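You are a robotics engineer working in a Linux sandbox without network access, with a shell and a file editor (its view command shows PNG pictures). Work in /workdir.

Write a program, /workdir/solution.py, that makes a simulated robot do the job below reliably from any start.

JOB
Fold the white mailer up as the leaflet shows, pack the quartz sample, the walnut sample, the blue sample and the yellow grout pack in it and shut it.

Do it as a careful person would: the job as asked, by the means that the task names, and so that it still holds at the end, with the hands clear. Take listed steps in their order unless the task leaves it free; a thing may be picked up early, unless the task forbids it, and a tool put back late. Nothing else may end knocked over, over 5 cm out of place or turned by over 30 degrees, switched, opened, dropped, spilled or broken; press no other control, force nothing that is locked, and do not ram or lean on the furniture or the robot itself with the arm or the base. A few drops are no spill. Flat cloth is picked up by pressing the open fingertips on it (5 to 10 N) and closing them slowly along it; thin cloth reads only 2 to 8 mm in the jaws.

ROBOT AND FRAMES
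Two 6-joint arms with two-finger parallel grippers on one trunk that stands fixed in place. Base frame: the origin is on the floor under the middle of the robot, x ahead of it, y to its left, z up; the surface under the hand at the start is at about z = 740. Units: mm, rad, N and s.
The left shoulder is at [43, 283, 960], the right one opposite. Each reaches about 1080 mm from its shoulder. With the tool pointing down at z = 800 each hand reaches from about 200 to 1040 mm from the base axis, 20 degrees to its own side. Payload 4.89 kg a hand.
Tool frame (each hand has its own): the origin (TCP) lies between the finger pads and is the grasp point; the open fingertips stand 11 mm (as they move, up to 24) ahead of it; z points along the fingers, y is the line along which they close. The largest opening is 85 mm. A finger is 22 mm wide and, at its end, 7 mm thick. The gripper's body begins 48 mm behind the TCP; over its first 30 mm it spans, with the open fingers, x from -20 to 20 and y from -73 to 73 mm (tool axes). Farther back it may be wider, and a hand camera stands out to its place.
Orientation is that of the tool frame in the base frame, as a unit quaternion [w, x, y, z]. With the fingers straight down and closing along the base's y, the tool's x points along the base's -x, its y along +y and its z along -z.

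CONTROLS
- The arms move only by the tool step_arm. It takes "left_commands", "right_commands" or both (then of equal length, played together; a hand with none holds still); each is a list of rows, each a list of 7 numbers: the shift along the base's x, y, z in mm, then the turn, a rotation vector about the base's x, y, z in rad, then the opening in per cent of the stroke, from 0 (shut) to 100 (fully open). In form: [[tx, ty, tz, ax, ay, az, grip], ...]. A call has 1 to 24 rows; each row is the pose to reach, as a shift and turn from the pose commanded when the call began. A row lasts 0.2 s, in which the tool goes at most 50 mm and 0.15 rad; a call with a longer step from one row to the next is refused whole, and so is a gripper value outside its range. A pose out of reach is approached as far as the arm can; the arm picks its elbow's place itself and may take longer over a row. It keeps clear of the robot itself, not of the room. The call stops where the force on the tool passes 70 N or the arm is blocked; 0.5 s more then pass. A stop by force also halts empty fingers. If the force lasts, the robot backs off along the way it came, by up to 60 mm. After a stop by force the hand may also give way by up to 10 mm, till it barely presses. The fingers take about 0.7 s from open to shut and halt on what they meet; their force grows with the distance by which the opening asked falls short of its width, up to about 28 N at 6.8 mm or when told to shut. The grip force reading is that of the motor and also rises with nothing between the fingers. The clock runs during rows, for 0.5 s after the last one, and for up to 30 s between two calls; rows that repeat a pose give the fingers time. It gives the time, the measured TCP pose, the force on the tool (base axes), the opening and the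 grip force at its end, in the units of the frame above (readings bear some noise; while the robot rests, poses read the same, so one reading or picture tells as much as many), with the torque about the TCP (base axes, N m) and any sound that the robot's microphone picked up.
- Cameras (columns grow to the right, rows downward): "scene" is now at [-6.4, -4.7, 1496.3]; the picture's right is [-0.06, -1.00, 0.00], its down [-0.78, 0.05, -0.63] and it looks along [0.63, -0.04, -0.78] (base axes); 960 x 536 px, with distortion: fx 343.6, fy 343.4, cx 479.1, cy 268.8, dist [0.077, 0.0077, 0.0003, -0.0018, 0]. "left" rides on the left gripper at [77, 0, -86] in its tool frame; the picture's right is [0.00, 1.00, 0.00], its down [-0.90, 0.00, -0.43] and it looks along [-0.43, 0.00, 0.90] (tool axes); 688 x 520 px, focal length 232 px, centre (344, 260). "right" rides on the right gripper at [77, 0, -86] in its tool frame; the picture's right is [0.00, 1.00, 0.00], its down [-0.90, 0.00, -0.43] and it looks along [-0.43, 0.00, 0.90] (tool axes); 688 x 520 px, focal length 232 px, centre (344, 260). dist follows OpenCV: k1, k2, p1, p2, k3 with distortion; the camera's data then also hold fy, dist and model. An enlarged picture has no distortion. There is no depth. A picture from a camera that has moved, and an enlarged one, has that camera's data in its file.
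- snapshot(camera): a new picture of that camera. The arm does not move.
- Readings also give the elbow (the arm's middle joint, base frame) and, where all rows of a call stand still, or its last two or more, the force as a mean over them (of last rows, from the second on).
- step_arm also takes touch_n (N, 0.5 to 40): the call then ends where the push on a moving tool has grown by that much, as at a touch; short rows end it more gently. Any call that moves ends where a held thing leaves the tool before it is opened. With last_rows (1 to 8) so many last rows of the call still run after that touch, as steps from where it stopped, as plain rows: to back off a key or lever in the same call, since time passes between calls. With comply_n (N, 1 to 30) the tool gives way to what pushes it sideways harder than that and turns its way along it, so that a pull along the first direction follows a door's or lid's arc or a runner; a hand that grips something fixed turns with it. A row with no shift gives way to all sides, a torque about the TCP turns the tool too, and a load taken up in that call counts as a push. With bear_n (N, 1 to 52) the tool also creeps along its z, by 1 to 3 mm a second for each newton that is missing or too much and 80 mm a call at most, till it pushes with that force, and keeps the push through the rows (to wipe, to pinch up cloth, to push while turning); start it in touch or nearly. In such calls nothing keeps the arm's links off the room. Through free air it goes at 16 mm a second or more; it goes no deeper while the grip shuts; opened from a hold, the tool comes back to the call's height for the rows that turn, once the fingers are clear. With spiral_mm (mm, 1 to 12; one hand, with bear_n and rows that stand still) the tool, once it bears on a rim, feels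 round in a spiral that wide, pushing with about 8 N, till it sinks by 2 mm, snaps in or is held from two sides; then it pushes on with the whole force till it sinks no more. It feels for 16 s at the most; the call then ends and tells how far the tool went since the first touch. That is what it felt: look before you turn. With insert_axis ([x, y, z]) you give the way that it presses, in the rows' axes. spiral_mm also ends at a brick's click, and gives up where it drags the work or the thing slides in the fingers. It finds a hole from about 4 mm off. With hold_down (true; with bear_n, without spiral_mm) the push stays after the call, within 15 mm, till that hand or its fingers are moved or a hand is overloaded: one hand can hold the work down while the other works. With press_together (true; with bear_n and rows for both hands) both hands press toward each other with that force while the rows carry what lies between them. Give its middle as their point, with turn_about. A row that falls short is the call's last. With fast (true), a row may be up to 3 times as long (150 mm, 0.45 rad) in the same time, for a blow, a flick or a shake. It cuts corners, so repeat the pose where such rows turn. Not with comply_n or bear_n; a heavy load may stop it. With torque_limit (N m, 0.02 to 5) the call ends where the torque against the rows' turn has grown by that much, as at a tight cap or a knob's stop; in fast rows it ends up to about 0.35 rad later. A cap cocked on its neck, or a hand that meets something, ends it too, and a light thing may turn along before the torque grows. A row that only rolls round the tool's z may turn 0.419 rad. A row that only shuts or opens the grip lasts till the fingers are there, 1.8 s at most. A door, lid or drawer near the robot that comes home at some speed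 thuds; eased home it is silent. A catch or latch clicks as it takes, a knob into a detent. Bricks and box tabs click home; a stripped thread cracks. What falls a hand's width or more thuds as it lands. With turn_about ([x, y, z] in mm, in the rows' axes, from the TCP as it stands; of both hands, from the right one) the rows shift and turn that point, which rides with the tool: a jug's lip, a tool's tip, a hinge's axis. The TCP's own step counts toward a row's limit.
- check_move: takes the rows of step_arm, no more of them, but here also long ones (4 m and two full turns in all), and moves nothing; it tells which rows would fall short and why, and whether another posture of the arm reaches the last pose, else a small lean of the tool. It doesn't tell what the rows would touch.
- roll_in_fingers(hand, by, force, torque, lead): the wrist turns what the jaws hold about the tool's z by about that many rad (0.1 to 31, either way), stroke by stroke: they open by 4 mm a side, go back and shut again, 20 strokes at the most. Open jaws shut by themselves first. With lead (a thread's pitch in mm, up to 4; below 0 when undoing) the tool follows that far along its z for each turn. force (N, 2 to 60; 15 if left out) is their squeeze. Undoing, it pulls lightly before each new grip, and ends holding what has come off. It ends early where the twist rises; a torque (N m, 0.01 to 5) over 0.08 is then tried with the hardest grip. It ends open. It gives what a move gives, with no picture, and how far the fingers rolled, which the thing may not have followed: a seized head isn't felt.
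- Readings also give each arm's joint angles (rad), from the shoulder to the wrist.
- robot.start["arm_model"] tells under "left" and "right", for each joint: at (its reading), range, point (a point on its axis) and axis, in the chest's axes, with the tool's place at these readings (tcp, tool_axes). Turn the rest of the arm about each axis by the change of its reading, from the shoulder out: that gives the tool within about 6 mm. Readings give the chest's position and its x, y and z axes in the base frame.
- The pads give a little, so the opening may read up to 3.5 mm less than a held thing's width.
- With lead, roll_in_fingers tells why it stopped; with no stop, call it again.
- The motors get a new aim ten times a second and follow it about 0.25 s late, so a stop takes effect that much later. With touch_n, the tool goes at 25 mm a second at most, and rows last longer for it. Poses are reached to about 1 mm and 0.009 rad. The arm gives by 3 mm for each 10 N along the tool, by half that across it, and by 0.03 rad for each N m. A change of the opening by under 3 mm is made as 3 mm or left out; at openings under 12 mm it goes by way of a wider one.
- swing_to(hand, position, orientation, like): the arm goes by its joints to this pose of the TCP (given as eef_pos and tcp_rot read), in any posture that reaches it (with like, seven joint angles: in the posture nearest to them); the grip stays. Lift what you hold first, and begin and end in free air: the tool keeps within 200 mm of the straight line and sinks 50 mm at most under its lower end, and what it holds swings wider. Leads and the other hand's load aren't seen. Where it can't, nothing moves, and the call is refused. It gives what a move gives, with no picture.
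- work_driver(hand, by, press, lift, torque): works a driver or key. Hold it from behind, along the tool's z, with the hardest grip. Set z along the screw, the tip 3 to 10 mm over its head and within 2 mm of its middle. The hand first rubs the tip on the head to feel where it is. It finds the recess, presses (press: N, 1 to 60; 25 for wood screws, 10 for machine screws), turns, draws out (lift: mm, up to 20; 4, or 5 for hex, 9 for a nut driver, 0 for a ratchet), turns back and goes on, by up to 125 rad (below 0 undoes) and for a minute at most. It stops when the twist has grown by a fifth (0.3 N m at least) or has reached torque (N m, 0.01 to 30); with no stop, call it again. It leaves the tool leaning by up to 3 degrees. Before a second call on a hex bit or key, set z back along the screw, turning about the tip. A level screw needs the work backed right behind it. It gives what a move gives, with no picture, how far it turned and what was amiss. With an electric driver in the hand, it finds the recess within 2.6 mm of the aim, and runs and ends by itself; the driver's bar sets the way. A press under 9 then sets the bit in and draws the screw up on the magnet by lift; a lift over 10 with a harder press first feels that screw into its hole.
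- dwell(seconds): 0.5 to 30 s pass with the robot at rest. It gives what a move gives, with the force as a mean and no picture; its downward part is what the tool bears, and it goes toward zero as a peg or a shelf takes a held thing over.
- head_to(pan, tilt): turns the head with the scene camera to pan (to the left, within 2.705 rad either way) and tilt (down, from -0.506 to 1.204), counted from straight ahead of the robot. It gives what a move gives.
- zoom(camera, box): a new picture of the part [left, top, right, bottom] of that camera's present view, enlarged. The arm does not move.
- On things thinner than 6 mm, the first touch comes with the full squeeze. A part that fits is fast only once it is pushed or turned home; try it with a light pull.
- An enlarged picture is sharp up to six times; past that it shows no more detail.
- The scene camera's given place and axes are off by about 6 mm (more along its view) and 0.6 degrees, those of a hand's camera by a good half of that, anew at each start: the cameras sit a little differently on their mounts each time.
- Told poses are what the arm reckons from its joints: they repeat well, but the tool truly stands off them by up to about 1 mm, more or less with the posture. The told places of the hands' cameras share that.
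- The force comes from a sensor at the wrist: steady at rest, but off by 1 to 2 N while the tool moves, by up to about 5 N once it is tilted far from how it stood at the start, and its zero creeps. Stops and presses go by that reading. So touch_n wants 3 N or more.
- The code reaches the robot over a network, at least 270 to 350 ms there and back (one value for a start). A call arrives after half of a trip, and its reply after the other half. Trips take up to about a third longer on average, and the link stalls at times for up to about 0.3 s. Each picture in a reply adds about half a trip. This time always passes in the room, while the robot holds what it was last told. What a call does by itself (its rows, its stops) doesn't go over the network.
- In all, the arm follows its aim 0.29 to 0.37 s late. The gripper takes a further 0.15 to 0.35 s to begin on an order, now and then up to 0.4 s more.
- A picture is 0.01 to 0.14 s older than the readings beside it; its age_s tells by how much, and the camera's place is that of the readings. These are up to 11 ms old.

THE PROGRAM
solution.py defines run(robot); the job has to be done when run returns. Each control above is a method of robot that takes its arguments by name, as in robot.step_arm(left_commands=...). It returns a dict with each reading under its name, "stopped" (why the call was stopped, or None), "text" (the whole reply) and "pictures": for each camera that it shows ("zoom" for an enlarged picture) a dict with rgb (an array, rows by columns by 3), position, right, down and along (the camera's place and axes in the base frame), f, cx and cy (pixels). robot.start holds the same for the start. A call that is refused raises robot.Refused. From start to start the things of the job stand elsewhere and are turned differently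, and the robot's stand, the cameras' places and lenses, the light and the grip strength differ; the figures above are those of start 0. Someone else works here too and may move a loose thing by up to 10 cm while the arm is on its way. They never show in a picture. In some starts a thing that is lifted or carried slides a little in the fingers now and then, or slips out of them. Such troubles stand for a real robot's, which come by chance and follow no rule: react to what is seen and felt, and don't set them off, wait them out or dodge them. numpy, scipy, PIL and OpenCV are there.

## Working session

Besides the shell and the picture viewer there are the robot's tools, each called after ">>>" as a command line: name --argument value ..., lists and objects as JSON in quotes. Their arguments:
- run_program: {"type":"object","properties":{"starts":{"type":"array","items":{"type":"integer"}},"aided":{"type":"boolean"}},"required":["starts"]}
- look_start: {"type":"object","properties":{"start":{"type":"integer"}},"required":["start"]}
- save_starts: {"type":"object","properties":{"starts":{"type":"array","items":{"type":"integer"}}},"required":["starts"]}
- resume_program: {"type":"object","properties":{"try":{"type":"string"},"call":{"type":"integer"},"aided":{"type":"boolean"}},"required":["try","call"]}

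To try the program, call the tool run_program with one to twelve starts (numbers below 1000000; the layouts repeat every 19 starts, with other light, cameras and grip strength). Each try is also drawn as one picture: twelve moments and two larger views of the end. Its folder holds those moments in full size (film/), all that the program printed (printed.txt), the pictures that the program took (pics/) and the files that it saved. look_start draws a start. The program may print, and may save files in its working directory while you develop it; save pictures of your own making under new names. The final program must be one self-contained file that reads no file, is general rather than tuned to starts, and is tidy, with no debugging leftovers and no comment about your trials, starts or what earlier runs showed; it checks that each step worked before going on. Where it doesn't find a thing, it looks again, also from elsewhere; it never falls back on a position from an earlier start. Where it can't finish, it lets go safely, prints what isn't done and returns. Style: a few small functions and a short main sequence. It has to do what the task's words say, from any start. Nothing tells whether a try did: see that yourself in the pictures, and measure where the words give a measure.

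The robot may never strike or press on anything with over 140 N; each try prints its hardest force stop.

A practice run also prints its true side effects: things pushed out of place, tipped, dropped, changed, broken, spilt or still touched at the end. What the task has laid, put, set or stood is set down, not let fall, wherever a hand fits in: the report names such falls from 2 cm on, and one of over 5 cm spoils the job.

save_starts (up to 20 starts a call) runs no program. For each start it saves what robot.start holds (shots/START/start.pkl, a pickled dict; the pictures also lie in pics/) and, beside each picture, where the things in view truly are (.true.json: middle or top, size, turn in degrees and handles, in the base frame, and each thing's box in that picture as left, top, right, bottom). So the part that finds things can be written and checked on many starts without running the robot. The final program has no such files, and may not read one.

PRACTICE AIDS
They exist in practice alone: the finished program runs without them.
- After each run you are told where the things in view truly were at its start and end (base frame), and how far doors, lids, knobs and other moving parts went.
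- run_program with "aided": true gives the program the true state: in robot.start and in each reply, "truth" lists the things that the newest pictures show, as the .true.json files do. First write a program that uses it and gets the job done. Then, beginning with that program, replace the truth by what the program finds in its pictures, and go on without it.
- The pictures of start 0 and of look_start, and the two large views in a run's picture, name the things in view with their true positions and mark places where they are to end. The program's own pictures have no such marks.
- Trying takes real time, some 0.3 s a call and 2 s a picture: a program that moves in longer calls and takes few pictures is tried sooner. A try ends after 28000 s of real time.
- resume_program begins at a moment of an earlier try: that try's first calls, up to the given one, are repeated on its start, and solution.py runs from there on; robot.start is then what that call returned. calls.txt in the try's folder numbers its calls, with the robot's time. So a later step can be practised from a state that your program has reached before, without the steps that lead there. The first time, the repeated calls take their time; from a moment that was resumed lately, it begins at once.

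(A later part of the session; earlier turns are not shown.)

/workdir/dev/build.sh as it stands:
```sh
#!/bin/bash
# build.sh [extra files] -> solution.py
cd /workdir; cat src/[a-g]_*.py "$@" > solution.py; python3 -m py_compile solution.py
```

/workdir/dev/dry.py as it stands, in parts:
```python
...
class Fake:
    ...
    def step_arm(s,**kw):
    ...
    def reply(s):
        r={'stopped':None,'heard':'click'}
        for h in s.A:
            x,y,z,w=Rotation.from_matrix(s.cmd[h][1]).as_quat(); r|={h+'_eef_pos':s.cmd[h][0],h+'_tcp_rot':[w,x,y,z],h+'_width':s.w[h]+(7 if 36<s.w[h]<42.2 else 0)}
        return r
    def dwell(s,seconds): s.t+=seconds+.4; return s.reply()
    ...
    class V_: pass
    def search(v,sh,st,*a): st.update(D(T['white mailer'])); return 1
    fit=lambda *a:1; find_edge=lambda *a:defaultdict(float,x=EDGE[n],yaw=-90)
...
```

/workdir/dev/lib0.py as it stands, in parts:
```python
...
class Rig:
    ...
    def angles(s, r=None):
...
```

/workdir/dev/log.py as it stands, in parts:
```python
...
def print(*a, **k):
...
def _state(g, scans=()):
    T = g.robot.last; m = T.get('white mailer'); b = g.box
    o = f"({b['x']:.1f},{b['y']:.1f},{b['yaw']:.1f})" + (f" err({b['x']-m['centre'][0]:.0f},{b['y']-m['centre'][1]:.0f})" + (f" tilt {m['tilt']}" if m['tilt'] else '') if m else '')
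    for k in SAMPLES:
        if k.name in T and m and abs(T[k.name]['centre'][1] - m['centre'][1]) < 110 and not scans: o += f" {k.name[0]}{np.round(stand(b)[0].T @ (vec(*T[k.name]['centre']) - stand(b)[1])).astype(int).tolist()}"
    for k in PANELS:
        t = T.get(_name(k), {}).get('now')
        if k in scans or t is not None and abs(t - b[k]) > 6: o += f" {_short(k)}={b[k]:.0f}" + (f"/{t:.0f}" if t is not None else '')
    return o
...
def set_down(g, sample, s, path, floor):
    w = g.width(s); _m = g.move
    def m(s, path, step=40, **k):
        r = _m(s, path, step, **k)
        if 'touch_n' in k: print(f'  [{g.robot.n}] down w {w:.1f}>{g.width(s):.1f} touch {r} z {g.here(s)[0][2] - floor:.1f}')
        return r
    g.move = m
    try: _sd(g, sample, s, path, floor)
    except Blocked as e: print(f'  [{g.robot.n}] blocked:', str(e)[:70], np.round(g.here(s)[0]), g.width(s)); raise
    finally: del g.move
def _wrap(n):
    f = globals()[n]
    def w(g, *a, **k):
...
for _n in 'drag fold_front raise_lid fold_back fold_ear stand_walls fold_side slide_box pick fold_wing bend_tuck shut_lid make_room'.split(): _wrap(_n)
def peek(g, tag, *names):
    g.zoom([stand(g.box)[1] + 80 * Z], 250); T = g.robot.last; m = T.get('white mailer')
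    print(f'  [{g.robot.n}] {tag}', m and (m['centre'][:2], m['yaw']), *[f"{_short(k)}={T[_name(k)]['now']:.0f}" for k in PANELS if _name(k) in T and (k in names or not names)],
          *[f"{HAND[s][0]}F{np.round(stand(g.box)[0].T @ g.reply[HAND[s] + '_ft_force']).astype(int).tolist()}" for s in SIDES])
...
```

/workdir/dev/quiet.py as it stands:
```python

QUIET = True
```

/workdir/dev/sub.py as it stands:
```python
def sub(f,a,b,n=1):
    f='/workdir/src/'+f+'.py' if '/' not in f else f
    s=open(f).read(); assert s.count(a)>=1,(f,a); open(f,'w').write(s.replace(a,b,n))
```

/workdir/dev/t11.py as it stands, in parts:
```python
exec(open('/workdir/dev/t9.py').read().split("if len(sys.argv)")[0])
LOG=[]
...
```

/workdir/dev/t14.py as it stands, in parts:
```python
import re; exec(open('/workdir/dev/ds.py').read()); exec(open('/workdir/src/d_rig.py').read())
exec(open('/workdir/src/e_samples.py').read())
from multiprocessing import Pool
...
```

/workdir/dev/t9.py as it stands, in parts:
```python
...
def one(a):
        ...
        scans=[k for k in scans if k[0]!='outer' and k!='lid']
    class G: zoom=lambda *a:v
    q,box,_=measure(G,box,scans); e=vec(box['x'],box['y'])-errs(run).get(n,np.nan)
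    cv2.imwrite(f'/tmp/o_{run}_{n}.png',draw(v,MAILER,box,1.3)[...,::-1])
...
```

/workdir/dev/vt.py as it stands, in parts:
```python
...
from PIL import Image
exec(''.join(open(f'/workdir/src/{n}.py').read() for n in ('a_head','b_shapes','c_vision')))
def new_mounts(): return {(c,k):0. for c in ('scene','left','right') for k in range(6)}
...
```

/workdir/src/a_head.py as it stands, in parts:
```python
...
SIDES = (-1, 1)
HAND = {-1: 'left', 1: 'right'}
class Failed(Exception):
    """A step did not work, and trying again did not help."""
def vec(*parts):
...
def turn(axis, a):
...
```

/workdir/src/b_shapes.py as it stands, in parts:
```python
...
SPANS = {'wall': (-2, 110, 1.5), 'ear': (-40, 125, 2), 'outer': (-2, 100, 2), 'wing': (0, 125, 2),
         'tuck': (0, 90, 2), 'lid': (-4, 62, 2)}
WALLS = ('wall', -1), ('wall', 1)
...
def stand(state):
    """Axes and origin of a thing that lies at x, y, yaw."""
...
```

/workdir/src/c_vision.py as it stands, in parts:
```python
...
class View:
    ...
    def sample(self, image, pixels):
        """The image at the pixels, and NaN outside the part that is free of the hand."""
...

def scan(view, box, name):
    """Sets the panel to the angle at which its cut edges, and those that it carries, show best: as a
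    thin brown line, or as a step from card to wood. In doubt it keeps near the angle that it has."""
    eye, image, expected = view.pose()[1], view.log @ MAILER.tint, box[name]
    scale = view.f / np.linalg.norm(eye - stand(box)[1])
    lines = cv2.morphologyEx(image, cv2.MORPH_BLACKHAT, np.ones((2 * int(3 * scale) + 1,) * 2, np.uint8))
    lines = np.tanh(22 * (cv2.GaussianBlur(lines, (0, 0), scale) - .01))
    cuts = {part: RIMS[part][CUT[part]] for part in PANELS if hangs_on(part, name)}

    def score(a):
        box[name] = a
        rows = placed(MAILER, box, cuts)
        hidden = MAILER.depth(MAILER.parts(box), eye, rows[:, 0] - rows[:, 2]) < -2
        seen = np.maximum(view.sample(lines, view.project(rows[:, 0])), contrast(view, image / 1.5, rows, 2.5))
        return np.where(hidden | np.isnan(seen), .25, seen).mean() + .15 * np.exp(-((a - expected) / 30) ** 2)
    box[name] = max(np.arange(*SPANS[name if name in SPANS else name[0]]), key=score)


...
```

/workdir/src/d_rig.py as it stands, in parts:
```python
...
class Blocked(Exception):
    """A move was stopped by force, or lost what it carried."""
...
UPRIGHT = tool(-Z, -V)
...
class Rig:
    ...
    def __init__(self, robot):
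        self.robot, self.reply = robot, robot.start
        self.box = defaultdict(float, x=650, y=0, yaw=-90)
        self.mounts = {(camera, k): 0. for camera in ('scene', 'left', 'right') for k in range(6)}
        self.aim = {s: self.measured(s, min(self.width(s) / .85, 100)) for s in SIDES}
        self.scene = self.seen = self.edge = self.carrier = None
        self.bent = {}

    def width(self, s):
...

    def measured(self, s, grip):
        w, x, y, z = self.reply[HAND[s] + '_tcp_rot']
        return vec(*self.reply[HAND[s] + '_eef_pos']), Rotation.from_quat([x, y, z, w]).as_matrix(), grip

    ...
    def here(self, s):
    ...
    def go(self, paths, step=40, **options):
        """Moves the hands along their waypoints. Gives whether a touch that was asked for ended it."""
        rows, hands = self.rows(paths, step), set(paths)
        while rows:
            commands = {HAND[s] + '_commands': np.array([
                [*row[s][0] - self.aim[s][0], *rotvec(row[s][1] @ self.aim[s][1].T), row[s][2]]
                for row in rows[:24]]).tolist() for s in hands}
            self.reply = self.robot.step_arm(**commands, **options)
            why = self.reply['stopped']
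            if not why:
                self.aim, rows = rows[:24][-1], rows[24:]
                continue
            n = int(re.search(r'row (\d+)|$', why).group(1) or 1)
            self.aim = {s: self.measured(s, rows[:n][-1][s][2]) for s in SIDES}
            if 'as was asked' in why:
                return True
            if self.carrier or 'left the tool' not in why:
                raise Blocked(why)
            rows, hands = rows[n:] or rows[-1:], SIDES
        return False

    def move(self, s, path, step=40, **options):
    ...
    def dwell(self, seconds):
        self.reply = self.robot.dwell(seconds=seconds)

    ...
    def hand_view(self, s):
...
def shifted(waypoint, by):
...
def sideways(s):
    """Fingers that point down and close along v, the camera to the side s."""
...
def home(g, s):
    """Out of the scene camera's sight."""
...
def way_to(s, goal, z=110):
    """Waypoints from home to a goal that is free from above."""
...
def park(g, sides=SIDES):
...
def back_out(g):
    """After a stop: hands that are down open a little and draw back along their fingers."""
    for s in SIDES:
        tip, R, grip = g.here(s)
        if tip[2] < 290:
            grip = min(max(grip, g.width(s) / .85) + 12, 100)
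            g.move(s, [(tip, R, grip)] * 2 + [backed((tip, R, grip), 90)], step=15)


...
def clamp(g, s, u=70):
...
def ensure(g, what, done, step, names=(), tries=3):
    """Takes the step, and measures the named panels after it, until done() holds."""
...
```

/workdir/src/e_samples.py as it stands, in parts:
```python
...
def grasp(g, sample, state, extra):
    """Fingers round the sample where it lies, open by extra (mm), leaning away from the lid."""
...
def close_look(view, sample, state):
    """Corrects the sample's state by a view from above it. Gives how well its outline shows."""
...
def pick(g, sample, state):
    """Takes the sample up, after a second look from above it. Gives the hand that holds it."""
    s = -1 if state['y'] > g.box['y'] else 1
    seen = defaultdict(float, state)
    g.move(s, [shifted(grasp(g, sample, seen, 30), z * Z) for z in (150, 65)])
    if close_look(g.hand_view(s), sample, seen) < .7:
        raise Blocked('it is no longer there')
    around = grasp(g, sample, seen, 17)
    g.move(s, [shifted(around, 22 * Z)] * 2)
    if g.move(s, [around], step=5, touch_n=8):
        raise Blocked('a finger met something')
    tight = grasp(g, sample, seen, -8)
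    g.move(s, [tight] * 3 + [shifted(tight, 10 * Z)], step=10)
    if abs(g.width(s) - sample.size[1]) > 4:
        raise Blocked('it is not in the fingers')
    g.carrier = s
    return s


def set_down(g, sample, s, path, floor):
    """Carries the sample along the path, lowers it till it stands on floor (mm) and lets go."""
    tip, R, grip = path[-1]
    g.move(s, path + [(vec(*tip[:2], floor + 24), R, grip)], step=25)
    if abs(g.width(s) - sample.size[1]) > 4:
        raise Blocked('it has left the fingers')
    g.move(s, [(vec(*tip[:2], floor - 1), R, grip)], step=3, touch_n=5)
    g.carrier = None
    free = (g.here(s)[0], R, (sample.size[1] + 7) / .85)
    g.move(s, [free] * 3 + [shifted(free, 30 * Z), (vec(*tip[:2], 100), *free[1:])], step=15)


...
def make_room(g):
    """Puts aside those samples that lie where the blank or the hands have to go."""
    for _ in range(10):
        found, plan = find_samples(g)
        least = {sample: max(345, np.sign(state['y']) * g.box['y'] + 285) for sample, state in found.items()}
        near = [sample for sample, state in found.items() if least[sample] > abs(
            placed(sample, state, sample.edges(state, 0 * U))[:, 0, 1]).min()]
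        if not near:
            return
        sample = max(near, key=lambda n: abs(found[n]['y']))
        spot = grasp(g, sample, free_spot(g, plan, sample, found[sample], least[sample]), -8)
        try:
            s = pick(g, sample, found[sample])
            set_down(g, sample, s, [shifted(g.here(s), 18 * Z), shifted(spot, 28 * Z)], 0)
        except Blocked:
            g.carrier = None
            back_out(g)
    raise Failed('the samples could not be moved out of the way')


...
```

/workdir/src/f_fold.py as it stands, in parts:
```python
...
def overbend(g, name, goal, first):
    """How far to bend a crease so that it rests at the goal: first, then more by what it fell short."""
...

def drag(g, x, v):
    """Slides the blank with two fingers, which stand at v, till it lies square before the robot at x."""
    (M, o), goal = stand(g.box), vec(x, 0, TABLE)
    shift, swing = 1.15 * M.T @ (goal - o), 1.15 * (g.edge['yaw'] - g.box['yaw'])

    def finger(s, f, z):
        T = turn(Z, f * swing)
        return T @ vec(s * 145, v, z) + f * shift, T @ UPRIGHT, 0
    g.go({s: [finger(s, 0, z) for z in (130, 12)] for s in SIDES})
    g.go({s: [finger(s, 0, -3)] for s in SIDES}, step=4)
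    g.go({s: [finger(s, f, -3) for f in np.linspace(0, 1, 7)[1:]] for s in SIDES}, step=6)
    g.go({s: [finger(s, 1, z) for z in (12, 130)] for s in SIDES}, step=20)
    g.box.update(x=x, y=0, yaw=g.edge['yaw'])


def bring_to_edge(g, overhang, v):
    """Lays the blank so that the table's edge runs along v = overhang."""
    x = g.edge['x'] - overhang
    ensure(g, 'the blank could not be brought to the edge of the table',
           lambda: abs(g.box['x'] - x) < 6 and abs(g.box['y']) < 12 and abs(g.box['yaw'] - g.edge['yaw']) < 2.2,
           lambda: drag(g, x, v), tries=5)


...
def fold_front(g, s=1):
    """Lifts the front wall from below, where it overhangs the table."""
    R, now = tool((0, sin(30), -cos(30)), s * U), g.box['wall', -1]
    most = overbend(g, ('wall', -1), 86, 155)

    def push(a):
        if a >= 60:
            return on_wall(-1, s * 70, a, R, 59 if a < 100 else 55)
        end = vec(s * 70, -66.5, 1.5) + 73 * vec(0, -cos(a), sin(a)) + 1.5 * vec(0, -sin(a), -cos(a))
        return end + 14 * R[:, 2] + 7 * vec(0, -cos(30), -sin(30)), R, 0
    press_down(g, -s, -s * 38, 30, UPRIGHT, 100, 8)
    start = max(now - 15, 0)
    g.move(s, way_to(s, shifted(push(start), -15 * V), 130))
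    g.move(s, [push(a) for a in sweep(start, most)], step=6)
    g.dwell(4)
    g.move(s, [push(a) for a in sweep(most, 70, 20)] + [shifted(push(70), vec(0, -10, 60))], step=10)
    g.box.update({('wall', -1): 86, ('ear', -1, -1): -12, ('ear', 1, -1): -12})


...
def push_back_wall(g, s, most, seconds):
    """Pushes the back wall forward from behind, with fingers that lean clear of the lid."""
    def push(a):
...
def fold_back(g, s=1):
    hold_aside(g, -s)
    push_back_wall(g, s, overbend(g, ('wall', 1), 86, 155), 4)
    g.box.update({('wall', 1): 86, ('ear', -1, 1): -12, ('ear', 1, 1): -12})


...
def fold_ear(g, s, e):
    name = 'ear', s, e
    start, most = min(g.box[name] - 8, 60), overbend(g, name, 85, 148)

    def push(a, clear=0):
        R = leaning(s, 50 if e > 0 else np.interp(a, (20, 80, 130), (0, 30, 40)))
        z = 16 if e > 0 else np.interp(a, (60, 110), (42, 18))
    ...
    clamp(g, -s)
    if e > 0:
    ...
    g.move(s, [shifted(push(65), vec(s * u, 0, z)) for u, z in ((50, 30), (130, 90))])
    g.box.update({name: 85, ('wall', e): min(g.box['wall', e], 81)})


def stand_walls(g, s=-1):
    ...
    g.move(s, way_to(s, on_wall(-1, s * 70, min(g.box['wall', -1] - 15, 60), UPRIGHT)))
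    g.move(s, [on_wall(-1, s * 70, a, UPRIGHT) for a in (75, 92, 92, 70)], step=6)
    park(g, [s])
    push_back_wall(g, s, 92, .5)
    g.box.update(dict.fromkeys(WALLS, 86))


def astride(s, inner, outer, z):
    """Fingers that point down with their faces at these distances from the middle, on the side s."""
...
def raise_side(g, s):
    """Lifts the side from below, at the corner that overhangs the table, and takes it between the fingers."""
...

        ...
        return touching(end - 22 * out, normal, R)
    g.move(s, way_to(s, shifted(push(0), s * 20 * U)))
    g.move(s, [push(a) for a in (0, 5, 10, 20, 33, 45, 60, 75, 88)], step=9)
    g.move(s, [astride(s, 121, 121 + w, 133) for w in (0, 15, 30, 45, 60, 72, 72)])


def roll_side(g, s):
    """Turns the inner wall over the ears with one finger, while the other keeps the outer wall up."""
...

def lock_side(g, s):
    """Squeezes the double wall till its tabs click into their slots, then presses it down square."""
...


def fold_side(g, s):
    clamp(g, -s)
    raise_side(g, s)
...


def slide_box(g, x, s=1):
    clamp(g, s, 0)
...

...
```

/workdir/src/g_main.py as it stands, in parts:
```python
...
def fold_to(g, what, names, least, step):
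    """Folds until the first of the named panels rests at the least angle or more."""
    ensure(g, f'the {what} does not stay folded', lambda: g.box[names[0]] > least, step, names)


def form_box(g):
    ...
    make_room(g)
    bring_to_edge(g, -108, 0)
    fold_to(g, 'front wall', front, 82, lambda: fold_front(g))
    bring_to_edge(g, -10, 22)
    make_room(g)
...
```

```bash
cd /workdir; python3 - <<'E'
exec(open('/workdir/dev/sub.py').read())
# vision
sub('c_vision','''def scan(view, box, name):
    """Sets the panel to the angle at which its cut edges, and those that it carries, show best: as a
    thin brown line, or as a step from card to wood. In doubt it keeps near the angle that it has."""''',
'''def scan(view, box, name, reach):
    """Turns the panel, by reach at the most, to where its cut edges and those that it carries show best:
    as a thin brown line, or as a step from card to wood. In doubt it keeps near the angle that it has."""''')
sub('c_vision','''    box[name] = max(np.arange(*SPANS[name if name in SPANS else name[0]]), key=score)''',
'''    angles = np.arange(*SPANS[name if name in SPANS else name[0]])
    box[name] = max(angles[abs(angles - expected) < reach], key=score, default=expected)''')
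sub('d_rig',"scan(view, box, name)","scan(view, box, name, 16 if name in g.folded else 180)")
# rig
sub('d_rig',"        self.bent = {}\n","""        self.bent, self.folded, self.clicks = {}, set(), 0

    def note(self, reply):
        self.reply = reply
        self.clicks += str(reply.get('heard')).count('click')
""")
sub('d_rig',"self.reply = self.robot.step_arm(**commands, **options)","self.note(self.robot.step_arm(**commands, **options))")
sub('d_rig',"self.reply = self.robot.dwell(seconds=seconds)","self.note(self.robot.dwell(seconds=seconds))")
sub('d_rig',"""    def measured(self, s, grip):""","""    def holds(self, s):
        return s == self.carrier and self.width(s) > .85 * self.aim[s][2] + 4

    def measured(self, s, grip):""")
sub('d_rig',"if self.carrier or 'left the tool' not in why:","if 'left the tool' not in why or self.carrier and not self.holds(self.carrier):")
sub('d_rig','''    """After a stop: hands that are down open a little and draw back along their fingers."""
    for s in SIDES:
''','''    """After a stop: hands that are down set down what they carry, open a little and draw back."""
    carrying, g.carrier = [s for s in SIDES if g.holds(s)], None
    for s in carrying:
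        g.move(s, [shifted(g.here(s), -g.here(s)[0][2] * Z)], step=3, touch_n=5)
    for s in SIDES:
''')
# samples
sub('e_samples','''    g.move(s, [shifted(grasp(g, sample, seen, 30), z * Z) for z in (150, 65)])
    if close_look(g.hand_view(s), sample, seen) < .7:''','''    above = grasp(g, sample, seen, 30)
    g.move(s, [shifted(above, z * Z - 32 * above[1][:, 0] * (1, 1, 0)) for z in (150, 65)])
    if close_look(g.hand_view(s), sample, seen) < .6 or np.linalg.norm(stand(seen)[1] - stand(state)[1]) > 20:''')
sub('e_samples',"g.move(s, [shifted(around, 22 * Z)] * 2)","g.move(s, [shifted(around, z * Z) for z in (45, 22, 22)])")
sub('e_samples','''    if abs(g.width(s) - sample.size[1]) > 4:
        raise Blocked('it has left the fingers')''','''    if not g.holds(s):
        raise Blocked('it has left the fingers')''')
sub('e_samples',"            g.carrier = None\n            back_out(g)","            back_out(g)",2)
# folding
sub('f_fold','''def drag(g, x, v):
    """Slides the blank with two fingers, which stand at v, till it lies square before the robot at x."""''','''def drag_spot(g, s):
    """Where shut fingers can press on the card, over the table and clear of what stands up."""
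    if g.box['outer', s] > 45:
        return vec(s * 70, 0, 0), sideways(s)
    if g.box['wall', 1] > 45:
        return vec(s * 228, 25, 0), sideways(s)
    return vec(s * 145, 22 * (g.box['wall', -1] > 45), 0), UPRIGHT


def drag(g, x):
    """Slides the blank with both hands till it lies square before the robot at x."""''')
sub('f_fold','''        T = turn(Z, f * swing)
        return T @ vec(s * 145, v, z) + f * shift, T @ UPRIGHT, 0
    g.go({s: [finger(s, 0, z) for z in (130, 12)] for s in SIDES})''','''        T, (spot, R) = turn(Z, f * swing), drag_spot(g, s)
        return T @ spot + z * Z + f * shift, T @ R, 0
    g.go({s: way_to(s, finger(s, 0, 12)) for s in SIDES})''')
sub('f_fold',"def bring_to_edge(g, overhang, v):","def bring_to_edge(g, overhang):")
sub('f_fold',"lambda: drag(g, x, v), tries=5","lambda: drag(g, x), tries=5")
sub('f_fold',"overbend(g, ('wall', -1), 86, 155)","overbend(g, ('wall', -1), 88, 159)")
sub('f_fold',"overbend(g, ('wall', 1), 86, 155)","overbend(g, ('wall', 1), 88, 159)")
sub('f_fold',"(75, 92, 92, 70)","(75, 93, 93, 70)")
sub('f_fold',"push_back_wall(g, s, 92, .5)","push_back_wall(g, s, 93, .5)")
sub('f_fold','''    g.move(s, way_to(s, shifted(push(0), s * 20 * U)))
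''','''    below = shifted(push(0), s * 20 * U)
    g.move(s, way_to(s, shifted(below, 35 * Z)))
    if g.move(s, [below], step=5, touch_n=10):
        raise Blocked('the corner lies over the table')
''')
s=open('/workdir/src/f_fold.py').read(); a=s.index('def lock_side'); b=s.index('def slide_box')
s=s[:a]+'''def squeeze_side(g, s):
    g.move(s, [astride(s, u, 110.5, 16) for u in (75, 80, 85, 90, 95, 100, 100)] + [astride(s, 104.5, 104.5, 16)] * 3)
    g.move(s, [astride(s, 72, 116, 16)] * 3)


def press_side(g, s):
    """Presses the inner wall down from above. Gives whether it stood there."""
    g.move(s, [astride(s, 72, 116, 95)] + [astride(s, 98, 98, 95)] * 3 + [astride(s, 98, 98, 82)], step=20)
    g.move(s, [astride(s, 98, 98, 68)], step=4)
    g.dwell(4)
    felt = g.reply[HAND[s] + '_ft_force'][2] > 8
    g.move(s, [astride(s, 98, 98, 95)], step=10)
    return felt


def fold_side(g, s):
    """Rolls the side over the ears, then squeezes and presses it till both tabs have clicked home."""
    bring_to_edge(g, -10)
    clamp(g, -s)
    raise_side(g, s)
    g.clicks = 0
    roll_side(g, s)
    for _ in range(3):
        for _ in range(3):
            squeeze_side(g, s)
            if g.clicks >= 2:
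                break
        if not press_side(g, s) or g.clicks >= 2:
            break
        g.move(s, [astride(s, 72, 120, z) for z in (95, 95, 95, 16)], step=10)
    if g.clicks < 2:
        raise Failed(f'the {HAND[s]} wall does not lock')
    g.box.update({(part, s): 90 for part in ('outer', 'top', 'inner')})
    g.box.update({('ear', s, e): 90 for e in SIDES})


'''+s[b:]
open('/workdir/src/f_fold.py','w').write(s)
sub('g_main',"step, names)\n","step, names)\n    g.folded.add(names[0])\n")
sub('g_main',"bring_to_edge(g, -108, 0)","bring_to_edge(g, -108)")
sub('g_main',"bring_to_edge(g, -10, 22)","bring_to_edge(g, -10)")
sub('g_main',"        fold_side(g, s)\n","        ensure(g, f'the {HAND[s]} wall is not folded', lambda: g.box['outer', s] > 45, lambda: fold_side(g, s), WALLS)\n")
sub('/workdir/dev/t9.py',"    class G: zoom=lambda *a:v\n","    class G: zoom=lambda *a:v; folded=set(WALLS) if any(k[0]=='ear' for k in scans[:1]) or scans==WALLS else set()\n")
sub('/workdir/dev/dry.py',"'heard':'click'","'heard':'click','left_ft_force':[0,0,20],'right_ft_force':[0,0,20]")
sub('/workdir/dev/dry.py',"def search(v,sh,st,*a): st.update(D(T['white mailer'])); return 1","close_look=lambda *a:1\n    def search(v,sh,st,*a): st.update(D(T['white mailer'])); return 1")
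sub('/workdir/dev/dry.py',"        park(g)\n        for e","        park(g)\n        if scans==WALLS and not g.box['outer',1]: g.box['yaw']+=4\n        for e")
E
python3 dev/t9.py 039_start6 039_start7 039_start8 039_start9 039_start1 | cut -c1-700; python3 dev/dry.py 1 2 9 12
```

```text
039_start6 77 q0.82 e(-0,-1) F85 Lf-13 Rf-14 | 104 q0.70 e(1,-2) B71 Lb-2 Rb0 | 115 q0.65 e(2,-2) B85 Lb-10 Rb-9 | 126 q0.68 e(1,-1) Rb85 F84 B82 | 137 q0.72 e(1,-1) Rf-8 F43 B81 | 148 q0.72 e(1,-2) Rf-9 F43 B81 | 159 q0.71 e(1,-1) Rf-12 F42 B81
039_start7 79 q0.84 e(-1,1) F84 Lf-11 Rf-11 | 106 q0.75 e(1,0) B71 Lb0 Rb0 | 117 q0.72 e(1,1) B86 Lb-10 Rb-10 | 128 q0.74 e(1,1) Rb86 F83 B82 | 139 q0.84 e(0,1) Rf0 F46 B81 | 150 q0.79 e(-0,1) Rf0 F46 B81 | 161 q0.83 e(1,-0) Rf0 F45 B81
039_start8 74 q0.82 e(-0,1) F85 Lf-12 Rf-12 | 101 q0.75 e(1,1) B71 Lb-2 Rb0 | 111 q0.68 e(2,1) B85 Lb-8 Rb-8 | 122 q0.72 e(1,-0) Rb86 F84 B82 | 133 q0.73 e(2,0) Rf91 F44 B81 | 144 q0.74 e(1,1) Lb85 F45 B81 | 155 q0.78 e(1,1) Lf-2 F44 B81 | 166 q0.79 e(1,1) Lf-1 F44 B80 | 177 q0.80 e(1,1) Lf-4 F44 B80
039_start9 52 q0.82 e(-1,-2) F85 Lf-11 Rf-13 | 80 q0.74 e(2,-1) B71 Lb0 Rb0 | 90 q0.72 e(1,-2) B85 Lb-10 Rb-10 | 101 q0.73 e(1,-2) Rb84 F83 B82 | 112 q0.65 e(1,-2) Rf93 F43 B81 | 123 q0.73 e(1,-1) Lb85 F78 B81 | 134 q0.74 e(1,-1) Lf85 F81 B81 | 147 q0.73 e(1,-2) F85 B86 | 171 q0.72 e(2,-2) F87 B89 | 192 q0.69 e(3,-2) F87 B90 | 255 q0.71 e(2,-2) Lw94 | 265 q0.67 e(2,-2) Rw92 | 273 q0.64 e(1,-2) tuck42 | 285 q0.68 e(1,-1) lid51 | 297 q0.67 e(1,-0) lid51
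039_start1 79 q0.81 e(2,1) F85 Lf-12 Rf-13 | 106 q0.70 e(3,1) B71 Lb-2 Rb0 | 117 q0.71 e(4,1) B85 Lb-8 Rb-9 | 128 q0.71 e(4,0) Rb87 F84 B82 | 139 q0.69 e(3,1) Rf95 F78 B81 | 150 q0.72 e(4,1) Lb86 F78 B81 | 161 q0.72 e(4,1) Lf83 F82 B81 | 174 q0.73 e(4,-0) F85 B86 | 194 q0.71 e(5,2) F86 B89
start 1 edge 390 time 839 calls 241
start 2 edge 540 time 805 calls 226
start 9 edge 390 time 804 calls 226
start 12 edge 490 time 803 calls 226
```

```bash
cd /workdir; python3 - <<'E'
exec(open('/workdir/dev/sub.py').read())
sub('f_fold',"g.box.update({('wall', -1): 86, ('ear', -1, -1): -12, ('ear', 1, -1): -12})","g.box.update({('wall', -1): 88, ('ear', -1, -1): -15, ('ear', 1, -1): -15})")
sub('f_fold',"g.box.update({('wall', 1): 86, ('ear', -1, 1): -12, ('ear', 1, 1): -12})","g.box.update({('wall', 1): 88, ('ear', -1, 1): -15, ('ear', 1, 1): -15})")
sub('f_fold',"min(g.box['wall', e], 81)","min(g.box['wall', e], 82)")
sub('f_fold',"dict.fromkeys(WALLS, 86)","dict.fromkeys(WALLS, 88)")
L='/workdir/dev/log.py'
sub(L,"abs(t - b[k]) > 6","abs(t - b[k]) > 4")
sub(L,"    finally: del g.move\n","    finally: del g.move\n    if floor: g.move(s, [(*g.here(s)[:2], 90)] * 3); g.hand_view(s); print(f'  [{g.robot.n}] inbox', sample.name[0], floor)\n")
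sub(L,"def peek(","""_ps = press_side
def press_side(g, s):
    c = g.clicks; r = _ps(g, s); print(f'  [{g.robot.n}] press felt {r} clicks {c}>{g.clicks}'); return r
_cl = close_look
def close_look(v, k, st):
    a = dict(st); q = _cl(v, k, st); print(f"  close {q:.2f} {st['x']-a['x']:.0f},{st['y']-a['y']:.0f}"); return q
def peek(""")
E
dev/build.sh dev/log.py dev/quiet.py && echo ok
```

```text
ok
```

>>> run_program --starts '[32,34,35,36,21,23,37,20,25,26,28,22]' --aided true

```text
start 32: the program ran to its end; ended at 881 s after 294 calls; force stops 0; side effects: none; picture: runs/040_start32/film.png
truly, at the start (base frame, mm): white mailer middle [609.0, -73.0, 741.0], turned -84.0 degrees; quartz sample middle [556.0, 274.0, 750.0], turned -25.0 degrees; white mailer inside top [613.0, -73.0, 743.0], turned -84.0 degrees; walnut sample middle [690.0, 245.0, 749.0], turned -165.0 degrees; blue sample middle [583.0, -443.0, 749.0], turned 47.0 degrees; yellow grout pack middle [688.0, -421.0, 749.0], turned 108.0 degrees; white mailer left wall top middle [588.0, 111.0, 741.0], turned to 0.0 degrees (shut 90.0, open 0.0); white mailer left inner wall middle [584.0, 150.0, 741.0], turned to 0.0 degrees (shut 90.0, open 0.0); white mailer left outer wall middle [592.0, 71.0, 741.0], turned to -0.0 degrees (shut 90.0, open 0.0); white mailer left front ear middle [492.0, 50.0, 741.0], turned to -0.0 degrees (shut 90.0, open 0.0); white mailer left back ear middle [695.0, 72.0, 741.0], turned to 0.0 degrees (shut 90.0, open 0.0); white mailer right inner wall middle [634.0, -296.0, 741.0], turned to 0.0 degrees (shut 90.0, open 0.0); white mailer front wall middle [506.0, -85.0, 741.0], turned to 0.0 degrees (shut 90.0, open 0.0); white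 mailer right wall top middle [629.0, -257.0, 741.0], turned to 0.0 degrees (shut 90.0, open 0.0); white mailer right outer wall middle [625.0, -217.0, 741.0], turned to -0.0 degrees (shut 90.0, open 0.0); white mailer back wall middle [711.0, -62.0, 741.0], turned to -0.0 degrees (shut 90.0, open 0.0)
truly, at the end (base frame, mm): white mailer middle [570.0, 1.0, 741.0], turned -90.0 degrees; quartz sample middle [575.0, 36.0, 753.0], turned 0.0 degrees; white mailer inside top [574.0, 1.0, 743.0], turned -90.0 degrees; walnut sample middle [574.0, 37.0, 772.0], turned 180.0 degrees
truly, parts that move: white mailer left wall top turns from 90 (shut) to 0 (open) degrees: 0 at the start, -0.3 to 98.5 on the way, 88.4 at the end; white mailer left inner wall turns from 90 (shut) to 0 (open) degrees: 0 at the start, 0 to 108.3 on the way, 91 at the end; white mailer left outer wall turns from 90 (shut) to 0 (open) degrees: -0 at the start, -0.1 to 90.2 on the way, 89.6 at the end; white mailer left front ear turns from 90 (shut) to 0 (open) degrees: -0 at the start, -39.3 to 145.4 on the way, 89.6 at the end; white mailer left back ear turns from 90 (shut) to 0 (open) degrees: 0 at the start, -31.8 to 143.9 on the way, 89.6 at the end; white mailer right inner wall turns from 90 (shut) to 0 (open) degrees: 0 at the start, 0 to 108.5 on the way, 93.2 at the end; white mailer front wall turns from 90 (shut) to 0 (open) degrees: 0 at the start, 0 to 149.9 on the way, 89.3 at the end; white mailer right wall top turns from 90 (shut) to 0 (open) degrees: 0 at the start, 0 to 99.6 on the way, 86.2 at the end
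  blocked: a finger met something
real 2109

start 34: the program crashed; ended at 288 s after 101 calls; force stops 0; side effects: wj mailer left inner is still touched; picture: runs/040_start34/film.png
truly, at the start (base frame, mm): white mailer middle [720.0, 68.0, 741.0], turned -52.0 degrees; quartz sample middle [599.0, 407.0, 750.0], turned 34.0 degrees; white mailer inside top [723.0, 71.0, 743.0], turned -52.0 degrees; walnut sample middle [744.0, 410.0, 749.0], turned -112.0 degrees; blue sample middle [579.0, -279.0, 749.0], turned 155.0 degrees; yellow grout pack middle [729.0, -280.0, 749.0], turned -167.0 degrees; white mailer left back ear middle [717.0, 237.0, 741.0], turned to 0.0 degrees (shut 90.0, open 0.0); white mailer left inner wall middle [582.0, 245.0, 741.0], turned to 0.0 degrees (shut 90.0, open 0.0); white mailer left wall top middle [606.0, 214.0, 741.0], turned to 0.0 degrees (shut 90.0, open 0.0); white mailer left outer wall middle [630.0, 182.0, 741.0], turned to -0.0 degrees (shut 90.0, open 0.0); white mailer left lid wing middle [804.0, 293.0, 741.0], turned to 0.0 degrees (shut 90.0, open 0.0); white mailer right front ear middle [723.0, -101.0, 741.0], turned to -0.0 degrees (shut 90.0, open 0.0); white mailer back wall middle [801.0, 132.0, 741.0], turned to -0.0 degrees (shut 90.0, open 0.0); white mailer left front ear middle [556.0, 112.0, 741.0], turned to -0.0 degrees (shut 90.0, open 0.0); white mailer lid middle [881.0, 194.0, 741.0], turned to 0.0 degrees (shut 90.0, open 0.0); white mailer right inner wall middle [858.0, -108.0, 741.0], turned to 0.0 degrees (shut 90.0, open 0.0)
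truly, at the end (base frame, mm): white mailer middle [500.0, 0.0, 742.0], turned -90.0 degrees; quartz sample middle [599.0, 407.0, 750.0], turned 34.0 degrees; white mailer inside top [504.0, 0.0, 743.0], turned -90.0 degrees; walnut sample middle [747.0, 405.0, 749.0], turned 180.0 degrees; blue sample middle [593.0, -379.0, 749.0], turned -180.0 degrees; yellow grout pack middle [733.0, -379.0, 749.0], turned 180.0 degrees; white mailer left inner wall middle [501.0, 224.0, 741.0], turned to 0.1 degrees (shut 90.0, open 0.0); white mailer left wall top middle [501.0, 185.0, 742.0], turned to -0.1 degrees (shut 90.0, open 0.0); white mailer left outer wall middle [501.0, 145.0, 742.0], turned to 0.0 degrees (shut 90.0, open 0.0); white mailer left back ear middle [580.0, 134.0, 774.0], turned to -0.8 degrees (shut 90.0, open 0.0); white mailer left front ear middle [422.0, 134.0, 776.0], turned to -18.6 degrees (shut 90.0, open 0.0); white mailer left lid wing middle [616.0, 123.0, 871.0], turned to 0.0 degrees (shut 90.0, open 0.0); white mailer back wall middle [579.0, -1.0, 776.0], turned to 69.1 degrees (shut 90.0, open 0.0); white mailer front wall middle [431.0, 0.0, 778.0], turned to 86.2 degrees (shut 90.0, open 0.0); white mailer lid middle [614.0, -1.0, 871.0], turned to 1.0 degrees (shut 90.0, open 0.0); white mailer tuck flap middle [648.0, -2.0, 963.0], turned to 0.2 degrees (shut 90.0, open 0.0)
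truly, parts that move: white mailer left back ear turns from 90 (shut) to 0 (open) degrees: 0 at the start, -0.8 to 0 on the way, -0.8 at the end; white mailer left inner wall turns from 90 (shut) to 0 (open) degrees: 0 at the start, 0 to 0.2 on the way, 0.1 at the end; white mailer left wall top turns from 90 (shut) to 0 (open) degrees: 0 at the start, -0.2 to 0.1 on the way, -0.1 at the end; white mailer left outer wall turns from 90 (shut) to 0 (open) degrees: -0 at the start, -0 to 1.5 on the way, 0 at the end; white mailer left lid wing turns from 90 (shut) to 0 (open) degrees: 0 at the start, 0 to 0 on the way, 0 at the end; white mailer right front ear turns from 90 (shut) to 0 (open) degrees: -0 at the start, -39.6 to -0 on the way, -18.6 at the end; white mailer back wall turns from 90 (shut) to 0 (open) degrees: -0 at the start, -1.1 to 69.7 on the way, 69.1 at the end; white mailer left front ear turns from 90 (shut) to 0 (open) degrees: -0 at the start, -39.6 to -0 on the way, -18.6 at the end
  [5] SHORT right [-11.0, -14.0, 3.0] at [140.0, 90.0, 160.0]
  [9] SHORT right [-11.0, -14.0, 4.0] at [230.0, 20.0, 160.0]
  [13] SHORT right [-11.0, -14.0, 4.0] at [292.0, -493.0, 300.0]
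Traceback (most recent call last):
  File "solution.py", line 1248, in run
    t0 = _t.time(); _run(_Tap(robot)); print('real', round(_t.time() - t0))
                    ~~~~^^^^^^^^^^^^^
  File "solution.py", line 1160, in run
    form_box(g)
    ~~~~~~~~^^^
  File "solution.py", line 1132, in form_box
    fold_to(g, 'back wall', back, 82, lambda: fold_back(g))
    ~~~~~~~^^^^^^^^^^^^^^^^^^^^^^^^^^^^^^^^^^^^^^^^^^^^^^^^
  File "solution.py", line 1120, in fold_to
    ensure(g, f'the {what} does not stay folded', lambda: g.box[names[0]] > least, step, names)
    ~~~~~~^^^^^^^^^^^^^^^^^^^^^^^^^^^^^^^^^^^^^^^^^^^^^^^^^^^^^^^^^^^^^^^^^^^^^^^^^^^^^^^^^^^^^
  File "solution.py", line 633, in ensure
    step()
    ~~~~^^
  File "solution.py", line 1132, in <lambda>
    fold_to(g, 'back wall', back, 82, lambda: fold_back(g))
                                              ~~~~~~~~~^^^
  File "solution.py", line 1233, in w
    try: return f(g, *a, **k)
                ~^^^^^^^^^^^^
  File "solution.py", line 908, in fold_back
    push_back_wall(g, s, overbend(g, ('wall', 1), 88, 159), 4)
    ~~~~~~~~~~~~~~^^^^^^^^^^^^^^^^^^^^^^^^^^^^^^^^^^^^^^^^^^^^
  File "solution.py", line 899, in push_back_wall
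    g.move(s, way)
    ~~~~~~^^^^^^^^
  File "solution.py", line 477, in move
    return self.go({s: path}, step, **options)
           ~~~~~~~^^^^^^^^^^^^^^^^^^^^^^^^^^^^
  File "solution.py", line 1210, in _go2
    r = _go(g, paths, step, **k)
  File "solution.py", line 462, in go
    self.note(self.robot.step_arm(**commands, **options))
              ~~~~~~~~~~~~~~~~~~~^^^^^^^^^^^^^^^^^^^^^^^
  File "solution.py", line 1180, in call
    r = getattr(s.r, k)(**kw); s.n += 1; s.t = r.get('t', s.t)
Refused: row 1 steps farther than a row can; nothing moved

start 35: the program ran to its end; ended at 938 s after 297 calls; force stops 0; side effects: none; picture: runs/040_start35/film.png
truly, at the start (base frame, mm): white mailer middle [682.0, -36.0, 741.0], turned -63.0 degrees; quartz sample middle [620.0, 285.0, 750.0], turned -75.0 degrees; white mailer inside top [686.0, -34.0, 743.0], turned -63.0 degrees; walnut sample middle [758.0, 323.0, 749.0], turned -14.0 degrees; blue sample middle [643.0, -434.0, 749.0], turned 170.0 degrees; yellow grout pack middle [775.0, -421.0, 749.0], turned -77.0 degrees; white mailer left inner wall middle [580.0, 163.0, 741.0], turned to 0.0 degrees (shut 90.0, open 0.0); white mailer left wall top middle [598.0, 128.0, 741.0], turned to 0.0 degrees (shut 90.0, open 0.0); white mailer left outer wall middle [616.0, 93.0, 741.0], turned to -0.0 degrees (shut 90.0, open 0.0); white mailer right front ear middle [653.0, -203.0, 741.0], turned to -0.0 degrees (shut 90.0, open 0.0); white mailer left front ear middle [530.0, 38.0, 741.0], turned to -0.0 degrees (shut 90.0, open 0.0); white mailer right inner wall middle [784.0, -236.0, 741.0], turned to 0.0 degrees (shut 90.0, open 0.0); white mailer right wall top middle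 [766.0, -201.0, 741.0], turned to 0.0 degrees (shut 90.0, open 0.0); white mailer left back ear middle [711.0, 130.0, 741.0], turned to 0.0 degrees (shut 90.0, open 0.0); white mailer right outer wall middle [748.0, -165.0, 741.0], turned to -0.0 degrees (shut 90.0, open 0.0); white mailer front wall middle [591.0, -83.0, 741.0], turned to 0.0 degrees (shut 90.0, open 0.0)
truly, at the end (base frame, mm): white mailer middle [635.0, 3.0, 741.0], turned -93.0 degrees; quartz sample middle [644.0, 37.0, 753.0], turned -3.0 degrees; white mailer inside top [639.0, 3.0, 743.0], turned -93.0 degrees; walnut sample middle [643.0, 38.0, 772.0], turned -3.0 degrees; yellow grout pack middle [640.0, -28.0, 770.0], turned -3.0 degrees
truly, parts that move: white mailer left inner wall turns from 90 (shut) to 0 (open) degrees: 0 at the start, 0 to 109.5 on the way, 91 at the end; white mailer left wall top turns from 90 (shut) to 0 (open) degrees: 0 at the start, -0.3 to 94.5 on the way, 88.5 at the end; white mailer left outer wall turns from 90 (shut) to 0 (open) degrees: -0 at the start, -0 to 90.4 on the way, 89.6 at the end; white mailer right front ear turns from 90 (shut) to 0 (open) degrees: -0 at the start, -35.6 to 153.6 on the way, 89.6 at the end; white mailer left front ear turns from 90 (shut) to 0 (open) degrees: -0 at the start, -35.6 to 143.7 on the way, 89.6 at the end; white mailer right inner wall turns from 90 (shut) to 0 (open) degrees: 0 at the start, 0 to 108.7 on the way, 97.3 at the end; white mailer right wall top turns from 90 (shut) to 0 (open) degrees: 0 at the start, -0.1 to 99.8 on the way, 82.1 at the end; white mailer left back ear turns from 90 (shut) to 0 (open) degrees: 0 at the start, -28 to 146.3 on the way, 89.6 at the end
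real 2377

start 36: the program ran to its end; ended at 204 s after 100 calls; force stops 0; side effects: wj grout broken; picture: runs/040_start36/film.png
truly, at the start (base frame, mm): white mailer middle [626.0, 18.0, 741.0], turned -83.0 degrees; quartz sample middle [599.0, 387.0, 750.0], turned -120.0 degrees; white mailer inside top [630.0, 19.0, 743.0], turned -83.0 degrees; walnut sample middle [695.0, 355.0, 749.0], turned -95.0 degrees; blue sample middle [540.0, -315.0, 749.0], turned -111.0 degrees; yellow grout pack middle [663.0, -333.0, 749.0], turned -136.0 degrees; white mailer right inner wall middle [652.0, -205.0, 741.0], turned to 0.0 degrees (shut 90.0, open 0.0); white mailer left inner wall middle [601.0, 241.0, 741.0], turned to 0.0 degrees (shut 90.0, open 0.0); white mailer right wall top middle [647.0, -166.0, 741.0], turned to 0.0 degrees (shut 90.0, open 0.0); white mailer left wall top middle [605.0, 202.0, 741.0], turned to 0.0 degrees (shut 90.0, open 0.0); white mailer left back ear middle [712.0, 164.0, 741.0], turned to 0.0 degrees (shut 90.0, open 0.0); white mailer left outer wall middle [610.0, 162.0, 741.0], turned to -0.0 degrees (shut 90.0, open 0.0); white mailer right outer wall middle [643.0, -126.0, 741.0], turned to -0.0 degrees (shut 90.0, open 0.0); white mailer left lid wing middle [816.0, 165.0, 741.0], turned to 0.0 degrees (shut 90.0, open 0.0); white mailer right back ear middle [742.0, -104.0, 741.0], turned to 0.0 degrees (shut 90.0, open 0.0); white mailer right front ear middle [540.0, -128.0, 741.0], turned to -0.0 degrees (shut 90.0, open 0.0)
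truly, at the end (base frame, mm): white mailer middle [626.0, 18.0, 741.0], turned -83.0 degrees; quartz sample middle [594.0, 384.0, 750.0], turned -180.0 degrees; white mailer inside top [630.0, 19.0, 743.0], turned -83.0 degrees; walnut sample middle [722.0, 378.0, 749.0], turned -180.0 degrees; blue sample middle [540.0, -315.0, 749.0], turned -111.0 degrees; yellow grout pack middle [680.0, -345.0, 749.0], turned -130.0 degrees; white mailer left inner wall middle [601.0, 241.0, 741.0], turned to 0.0 degrees (shut 90.0, open 0.0); white mailer left wall top middle [605.0, 202.0, 741.0], turned to 0.0 degrees (shut 90.0, open 0.0); white mailer right inner wall middle [652.0, -205.0, 741.0], turned to 0.0 degrees (shut 90.0, open 0.0)
truly, parts that move: white mailer right inner wall turns from 90 (shut) to 0 (open) degrees: 0 at the start, 0 to 0 on the way, 0 at the end; white mailer left inner wall turns from 90 (shut) to 0 (open) degrees: 0 at the start, 0 to 0 on the way, 0 at the end; white mailer right wall top turns from 90 (shut) to 0 (open) degrees: 0 at the start, 0 to 0 on the way, 0 at the end; white mailer left wall top turns from 90 (shut) to 0 (open) degrees: 0 at the start, 0 to 0 on the way, 0 at the end; white mailer left back ear turns from 90 (shut) to 0 (open) degrees: 0 at the start, 0 to 0 on the way, 0 at the end; white mailer left outer wall turns from 90 (shut) to 0 (open) degrees: -0 at the start, -0 to -0 on the way, -0 at the end; white mailer right outer wall turns from 90 (shut) to 0 (open) degrees: -0 at the start, -0 to -0 on the way, -0 at the end; white mailer left lid wing turns from 90 (shut) to 0 (open) degrees: 0 at the start, 0 to 0 on the way, 0 at the end
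  blocked: it is not in the fingers
  blocked: it is not in the fingers
  blocked: it is not in the fingers
  blocked: it is not in the fingers
  blocked: it is not in the fingers
  blocked: it is not in the fingers
  blocked: it is not in the fingers
  blocked: it is not in the fingers
Not done: the samples could not be moved out of the way.
real 447

start 21: the program ran to its end; ended at 886 s after 301 calls; force stops 0; side effects: none; picture: runs/040_start21/film.png
truly, at the start (base frame, mm): white mailer middle [712.0, -46.0, 741.0], turned -75.0 degrees; quartz sample middle [653.0, 291.0, 750.0], turned -127.0 degrees; white mailer inside top [716.0, -45.0, 743.0], turned -75.0 degrees; walnut sample middle [785.0, 290.0, 749.0], turned 9.0 degrees; blue sample middle [680.0, -470.0, 749.0], turned -23.0 degrees; yellow grout pack middle [800.0, -415.0, 749.0], turned -90.0 degrees; white mailer left inner wall middle [653.0, 170.0, 741.0], turned to 0.0 degrees (shut 90.0, open 0.0); white mailer left front ear middle [578.0, 57.0, 741.0], turned to -0.0 degrees (shut 90.0, open 0.0); white mailer left wall top middle [663.0, 132.0, 741.0], turned to 0.0 degrees (shut 90.0, open 0.0); white mailer left outer wall middle [674.0, 94.0, 741.0], turned to -0.0 degrees (shut 90.0, open 0.0); white mailer right front ear middle [650.0, -203.0, 741.0], turned to -0.0 degrees (shut 90.0, open 0.0); white mailer left back ear middle [774.0, 111.0, 741.0], turned to 0.0 degrees (shut 90.0, open 0.0); white mailer front wall middle [613.0, -73.0, 741.0], turned to 0.0 degrees (shut 90.0, open 0.0); white mailer right outer wall middle [751.0, -186.0, 741.0], turned to -0.0 degrees (shut 90.0, open 0.0); white mailer right wall top middle [762.0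, -224.0, 741.0], turned to 0.0 degrees (shut 90.0, open 0.0); white mailer right inner wall middle [772.0, -262.0, 741.0], turned to 0.0 degrees (shut 90.0, open 0.0)
truly, at the end (base frame, mm): white mailer middle [630.0, 1.0, 741.0], turned -89.0 degrees; quartz sample middle [636.0, 36.0, 753.0], turned -179.0 degrees; white mailer inside top [634.0, 1.0, 743.0], turned -89.0 degrees; walnut sample middle [636.0, 37.0, 772.0], turned 1.0 degrees; yellow grout pack middle [637.0, -31.0, 770.0], turned -179.0 degrees
truly, parts that move: white mailer left inner wall turns from 90 (shut) to 0 (open) degrees: 0 at the start, 0 to 108.5 on the way, 94.7 at the end; white mailer left front ear turns from 90 (shut) to 0 (open) degrees: -0 at the start, -36.6 to 146.4 on the way, 89.6 at the end; white mailer left wall top turns from 90 (shut) to 0 (open) degrees: 0 at the start, -0.3 to 98.8 on the way, 84.7 at the end; white mailer left outer wall turns from 90 (shut) to 0 (open) degrees: -0 at the start, -0.1 to 90.3 on the way, 89.7 at the end; white mailer right front ear turns from 90 (shut) to 0 (open) degrees: -0 at the start, -36.6 to 147.4 on the way, 89.6 at the end; white mailer left back ear turns from 90 (shut) to 0 (open) degrees: 0 at the start, -28.6 to 146 on the way, 89.6 at the end; white mailer front wall turns from 90 (shut) to 0 (open) degrees: 0 at the start, 0 to 149.3 on the way, 89.3 at the end; white mailer right outer wall turns from 90 (shut) to 0 (open) degrees: -0 at the start, -0 to 90.3 on the way, 89.6 at the end
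  blocked: it is no longer there
real 2128

start 23: the program ran to its end; ended at 916 s after 304 calls; force stops 0; side effects: none; picture: runs/040_start23/film.png
truly, at the start (base frame, mm): white mailer middle [627.0, 111.0, 741.0], turned -127.0 degrees; quartz sample middle [522.0, 516.0, 750.0], turned 145.0 degrees; white mailer inside top [630.0, 109.0, 743.0], turned -127.0 degrees; walnut sample middle [676.0, 426.0, 749.0], turned -48.0 degrees; blue sample middle [531.0, -290.0, 749.0], turned 33.0 degrees; yellow grout pack middle [678.0, -247.0, 749.0], turned -138.0 degrees; white mailer left front ear middle [626.0, 280.0, 741.0], turned to -0.0 degrees (shut 90.0, open 0.0); white mailer front wall middle [544.0, 172.0, 741.0], turned to 0.0 degrees (shut 90.0, open 0.0); white mailer right wall top middle [517.0, -37.0, 741.0], turned to 0.0 degrees (shut 90.0, open 0.0); white mailer right inner wall middle [494.0, -69.0, 741.0], turned to 0.0 degrees (shut 90.0, open 0.0); white mailer right outer wall middle [541.0, -5.0, 741.0], turned to -0.0 degrees (shut 90.0, open 0.0); white mailer right back ear middle [628.0, -58.0, 741.0], turned to 0.0 degrees (shut 90.0, open 0.0); white mailer left outer wall middle [713.0, 227.0, 741.0], turned to -0.0 degrees (shut 90.0, open 0.0); white mailer left wall top middle [737.0, 260.0, 741.0], turned to 0.0 degrees (shut 90.0, open 0.0); white mailer left inner wall middle [760.0, 291.0, 741.0], turned to 0.0 degrees (shut 90.0, open 0.0); white mailer right lid wing middle [718.0, -111.0, 741.0], turned to 0.0 degrees (shut 90.0, open 0.0)
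truly, at the end (base frame, mm): white mailer middle [564.0, 2.0, 741.0], turned -88.0 degrees; quartz sample middle [569.0, 38.0, 753.0], turned -178.0 degrees; white mailer inside top [568.0, 3.0, 743.0], turned -88.0 degrees; walnut sample middle [569.0, 39.0, 772.0], turned 1.0 degrees; yellow grout pack middle [572.0, -28.0, 770.0], turned -178.0 degrees
truly, parts that move: white mailer left front ear turns from 90 (shut) to 0 (open) degrees: -0 at the start, -39.8 to 143.9 on the way, 89.6 at the end; white mailer front wall turns from 90 (shut) to 0 (open) degrees: 0 at the start, 0 to 150.1 on the way, 89.3 at the end; white mailer right wall top turns from 90 (shut) to 0 (open) degrees: 0 at the start, -0.1 to 99.6 on the way, 84.9 at the end; white mailer right inner wall turns from 90 (shut) to 0 (open) degrees: 0 at the start, 0 to 108.4 on the way, 94.5 at the end; white mailer right outer wall turns from 90 (shut) to 0 (open) degrees: -0 at the start, -0 to 90.3 on the way, 89.6 at the end; white mailer right back ear turns from 90 (shut) to 0 (open) degrees: 0 at the start, -29.7 to 145 on the way, 89.6 at the end; white mailer left outer wall turns from 90 (shut) to 0 (open) degrees: -0 at the start, -0.1 to 89.9 on the way, 89.6 at the end; white mailer left wall top turns from 90 (shut) to 0 (open) degrees: 0 at the start, -0.3 to 98 on the way, 90.7 at the end
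real 2189

start 37: the program ran to its end; ended at 921 s after 313 calls; force stops 0; side effects: none; picture: runs/040_start37/film.png
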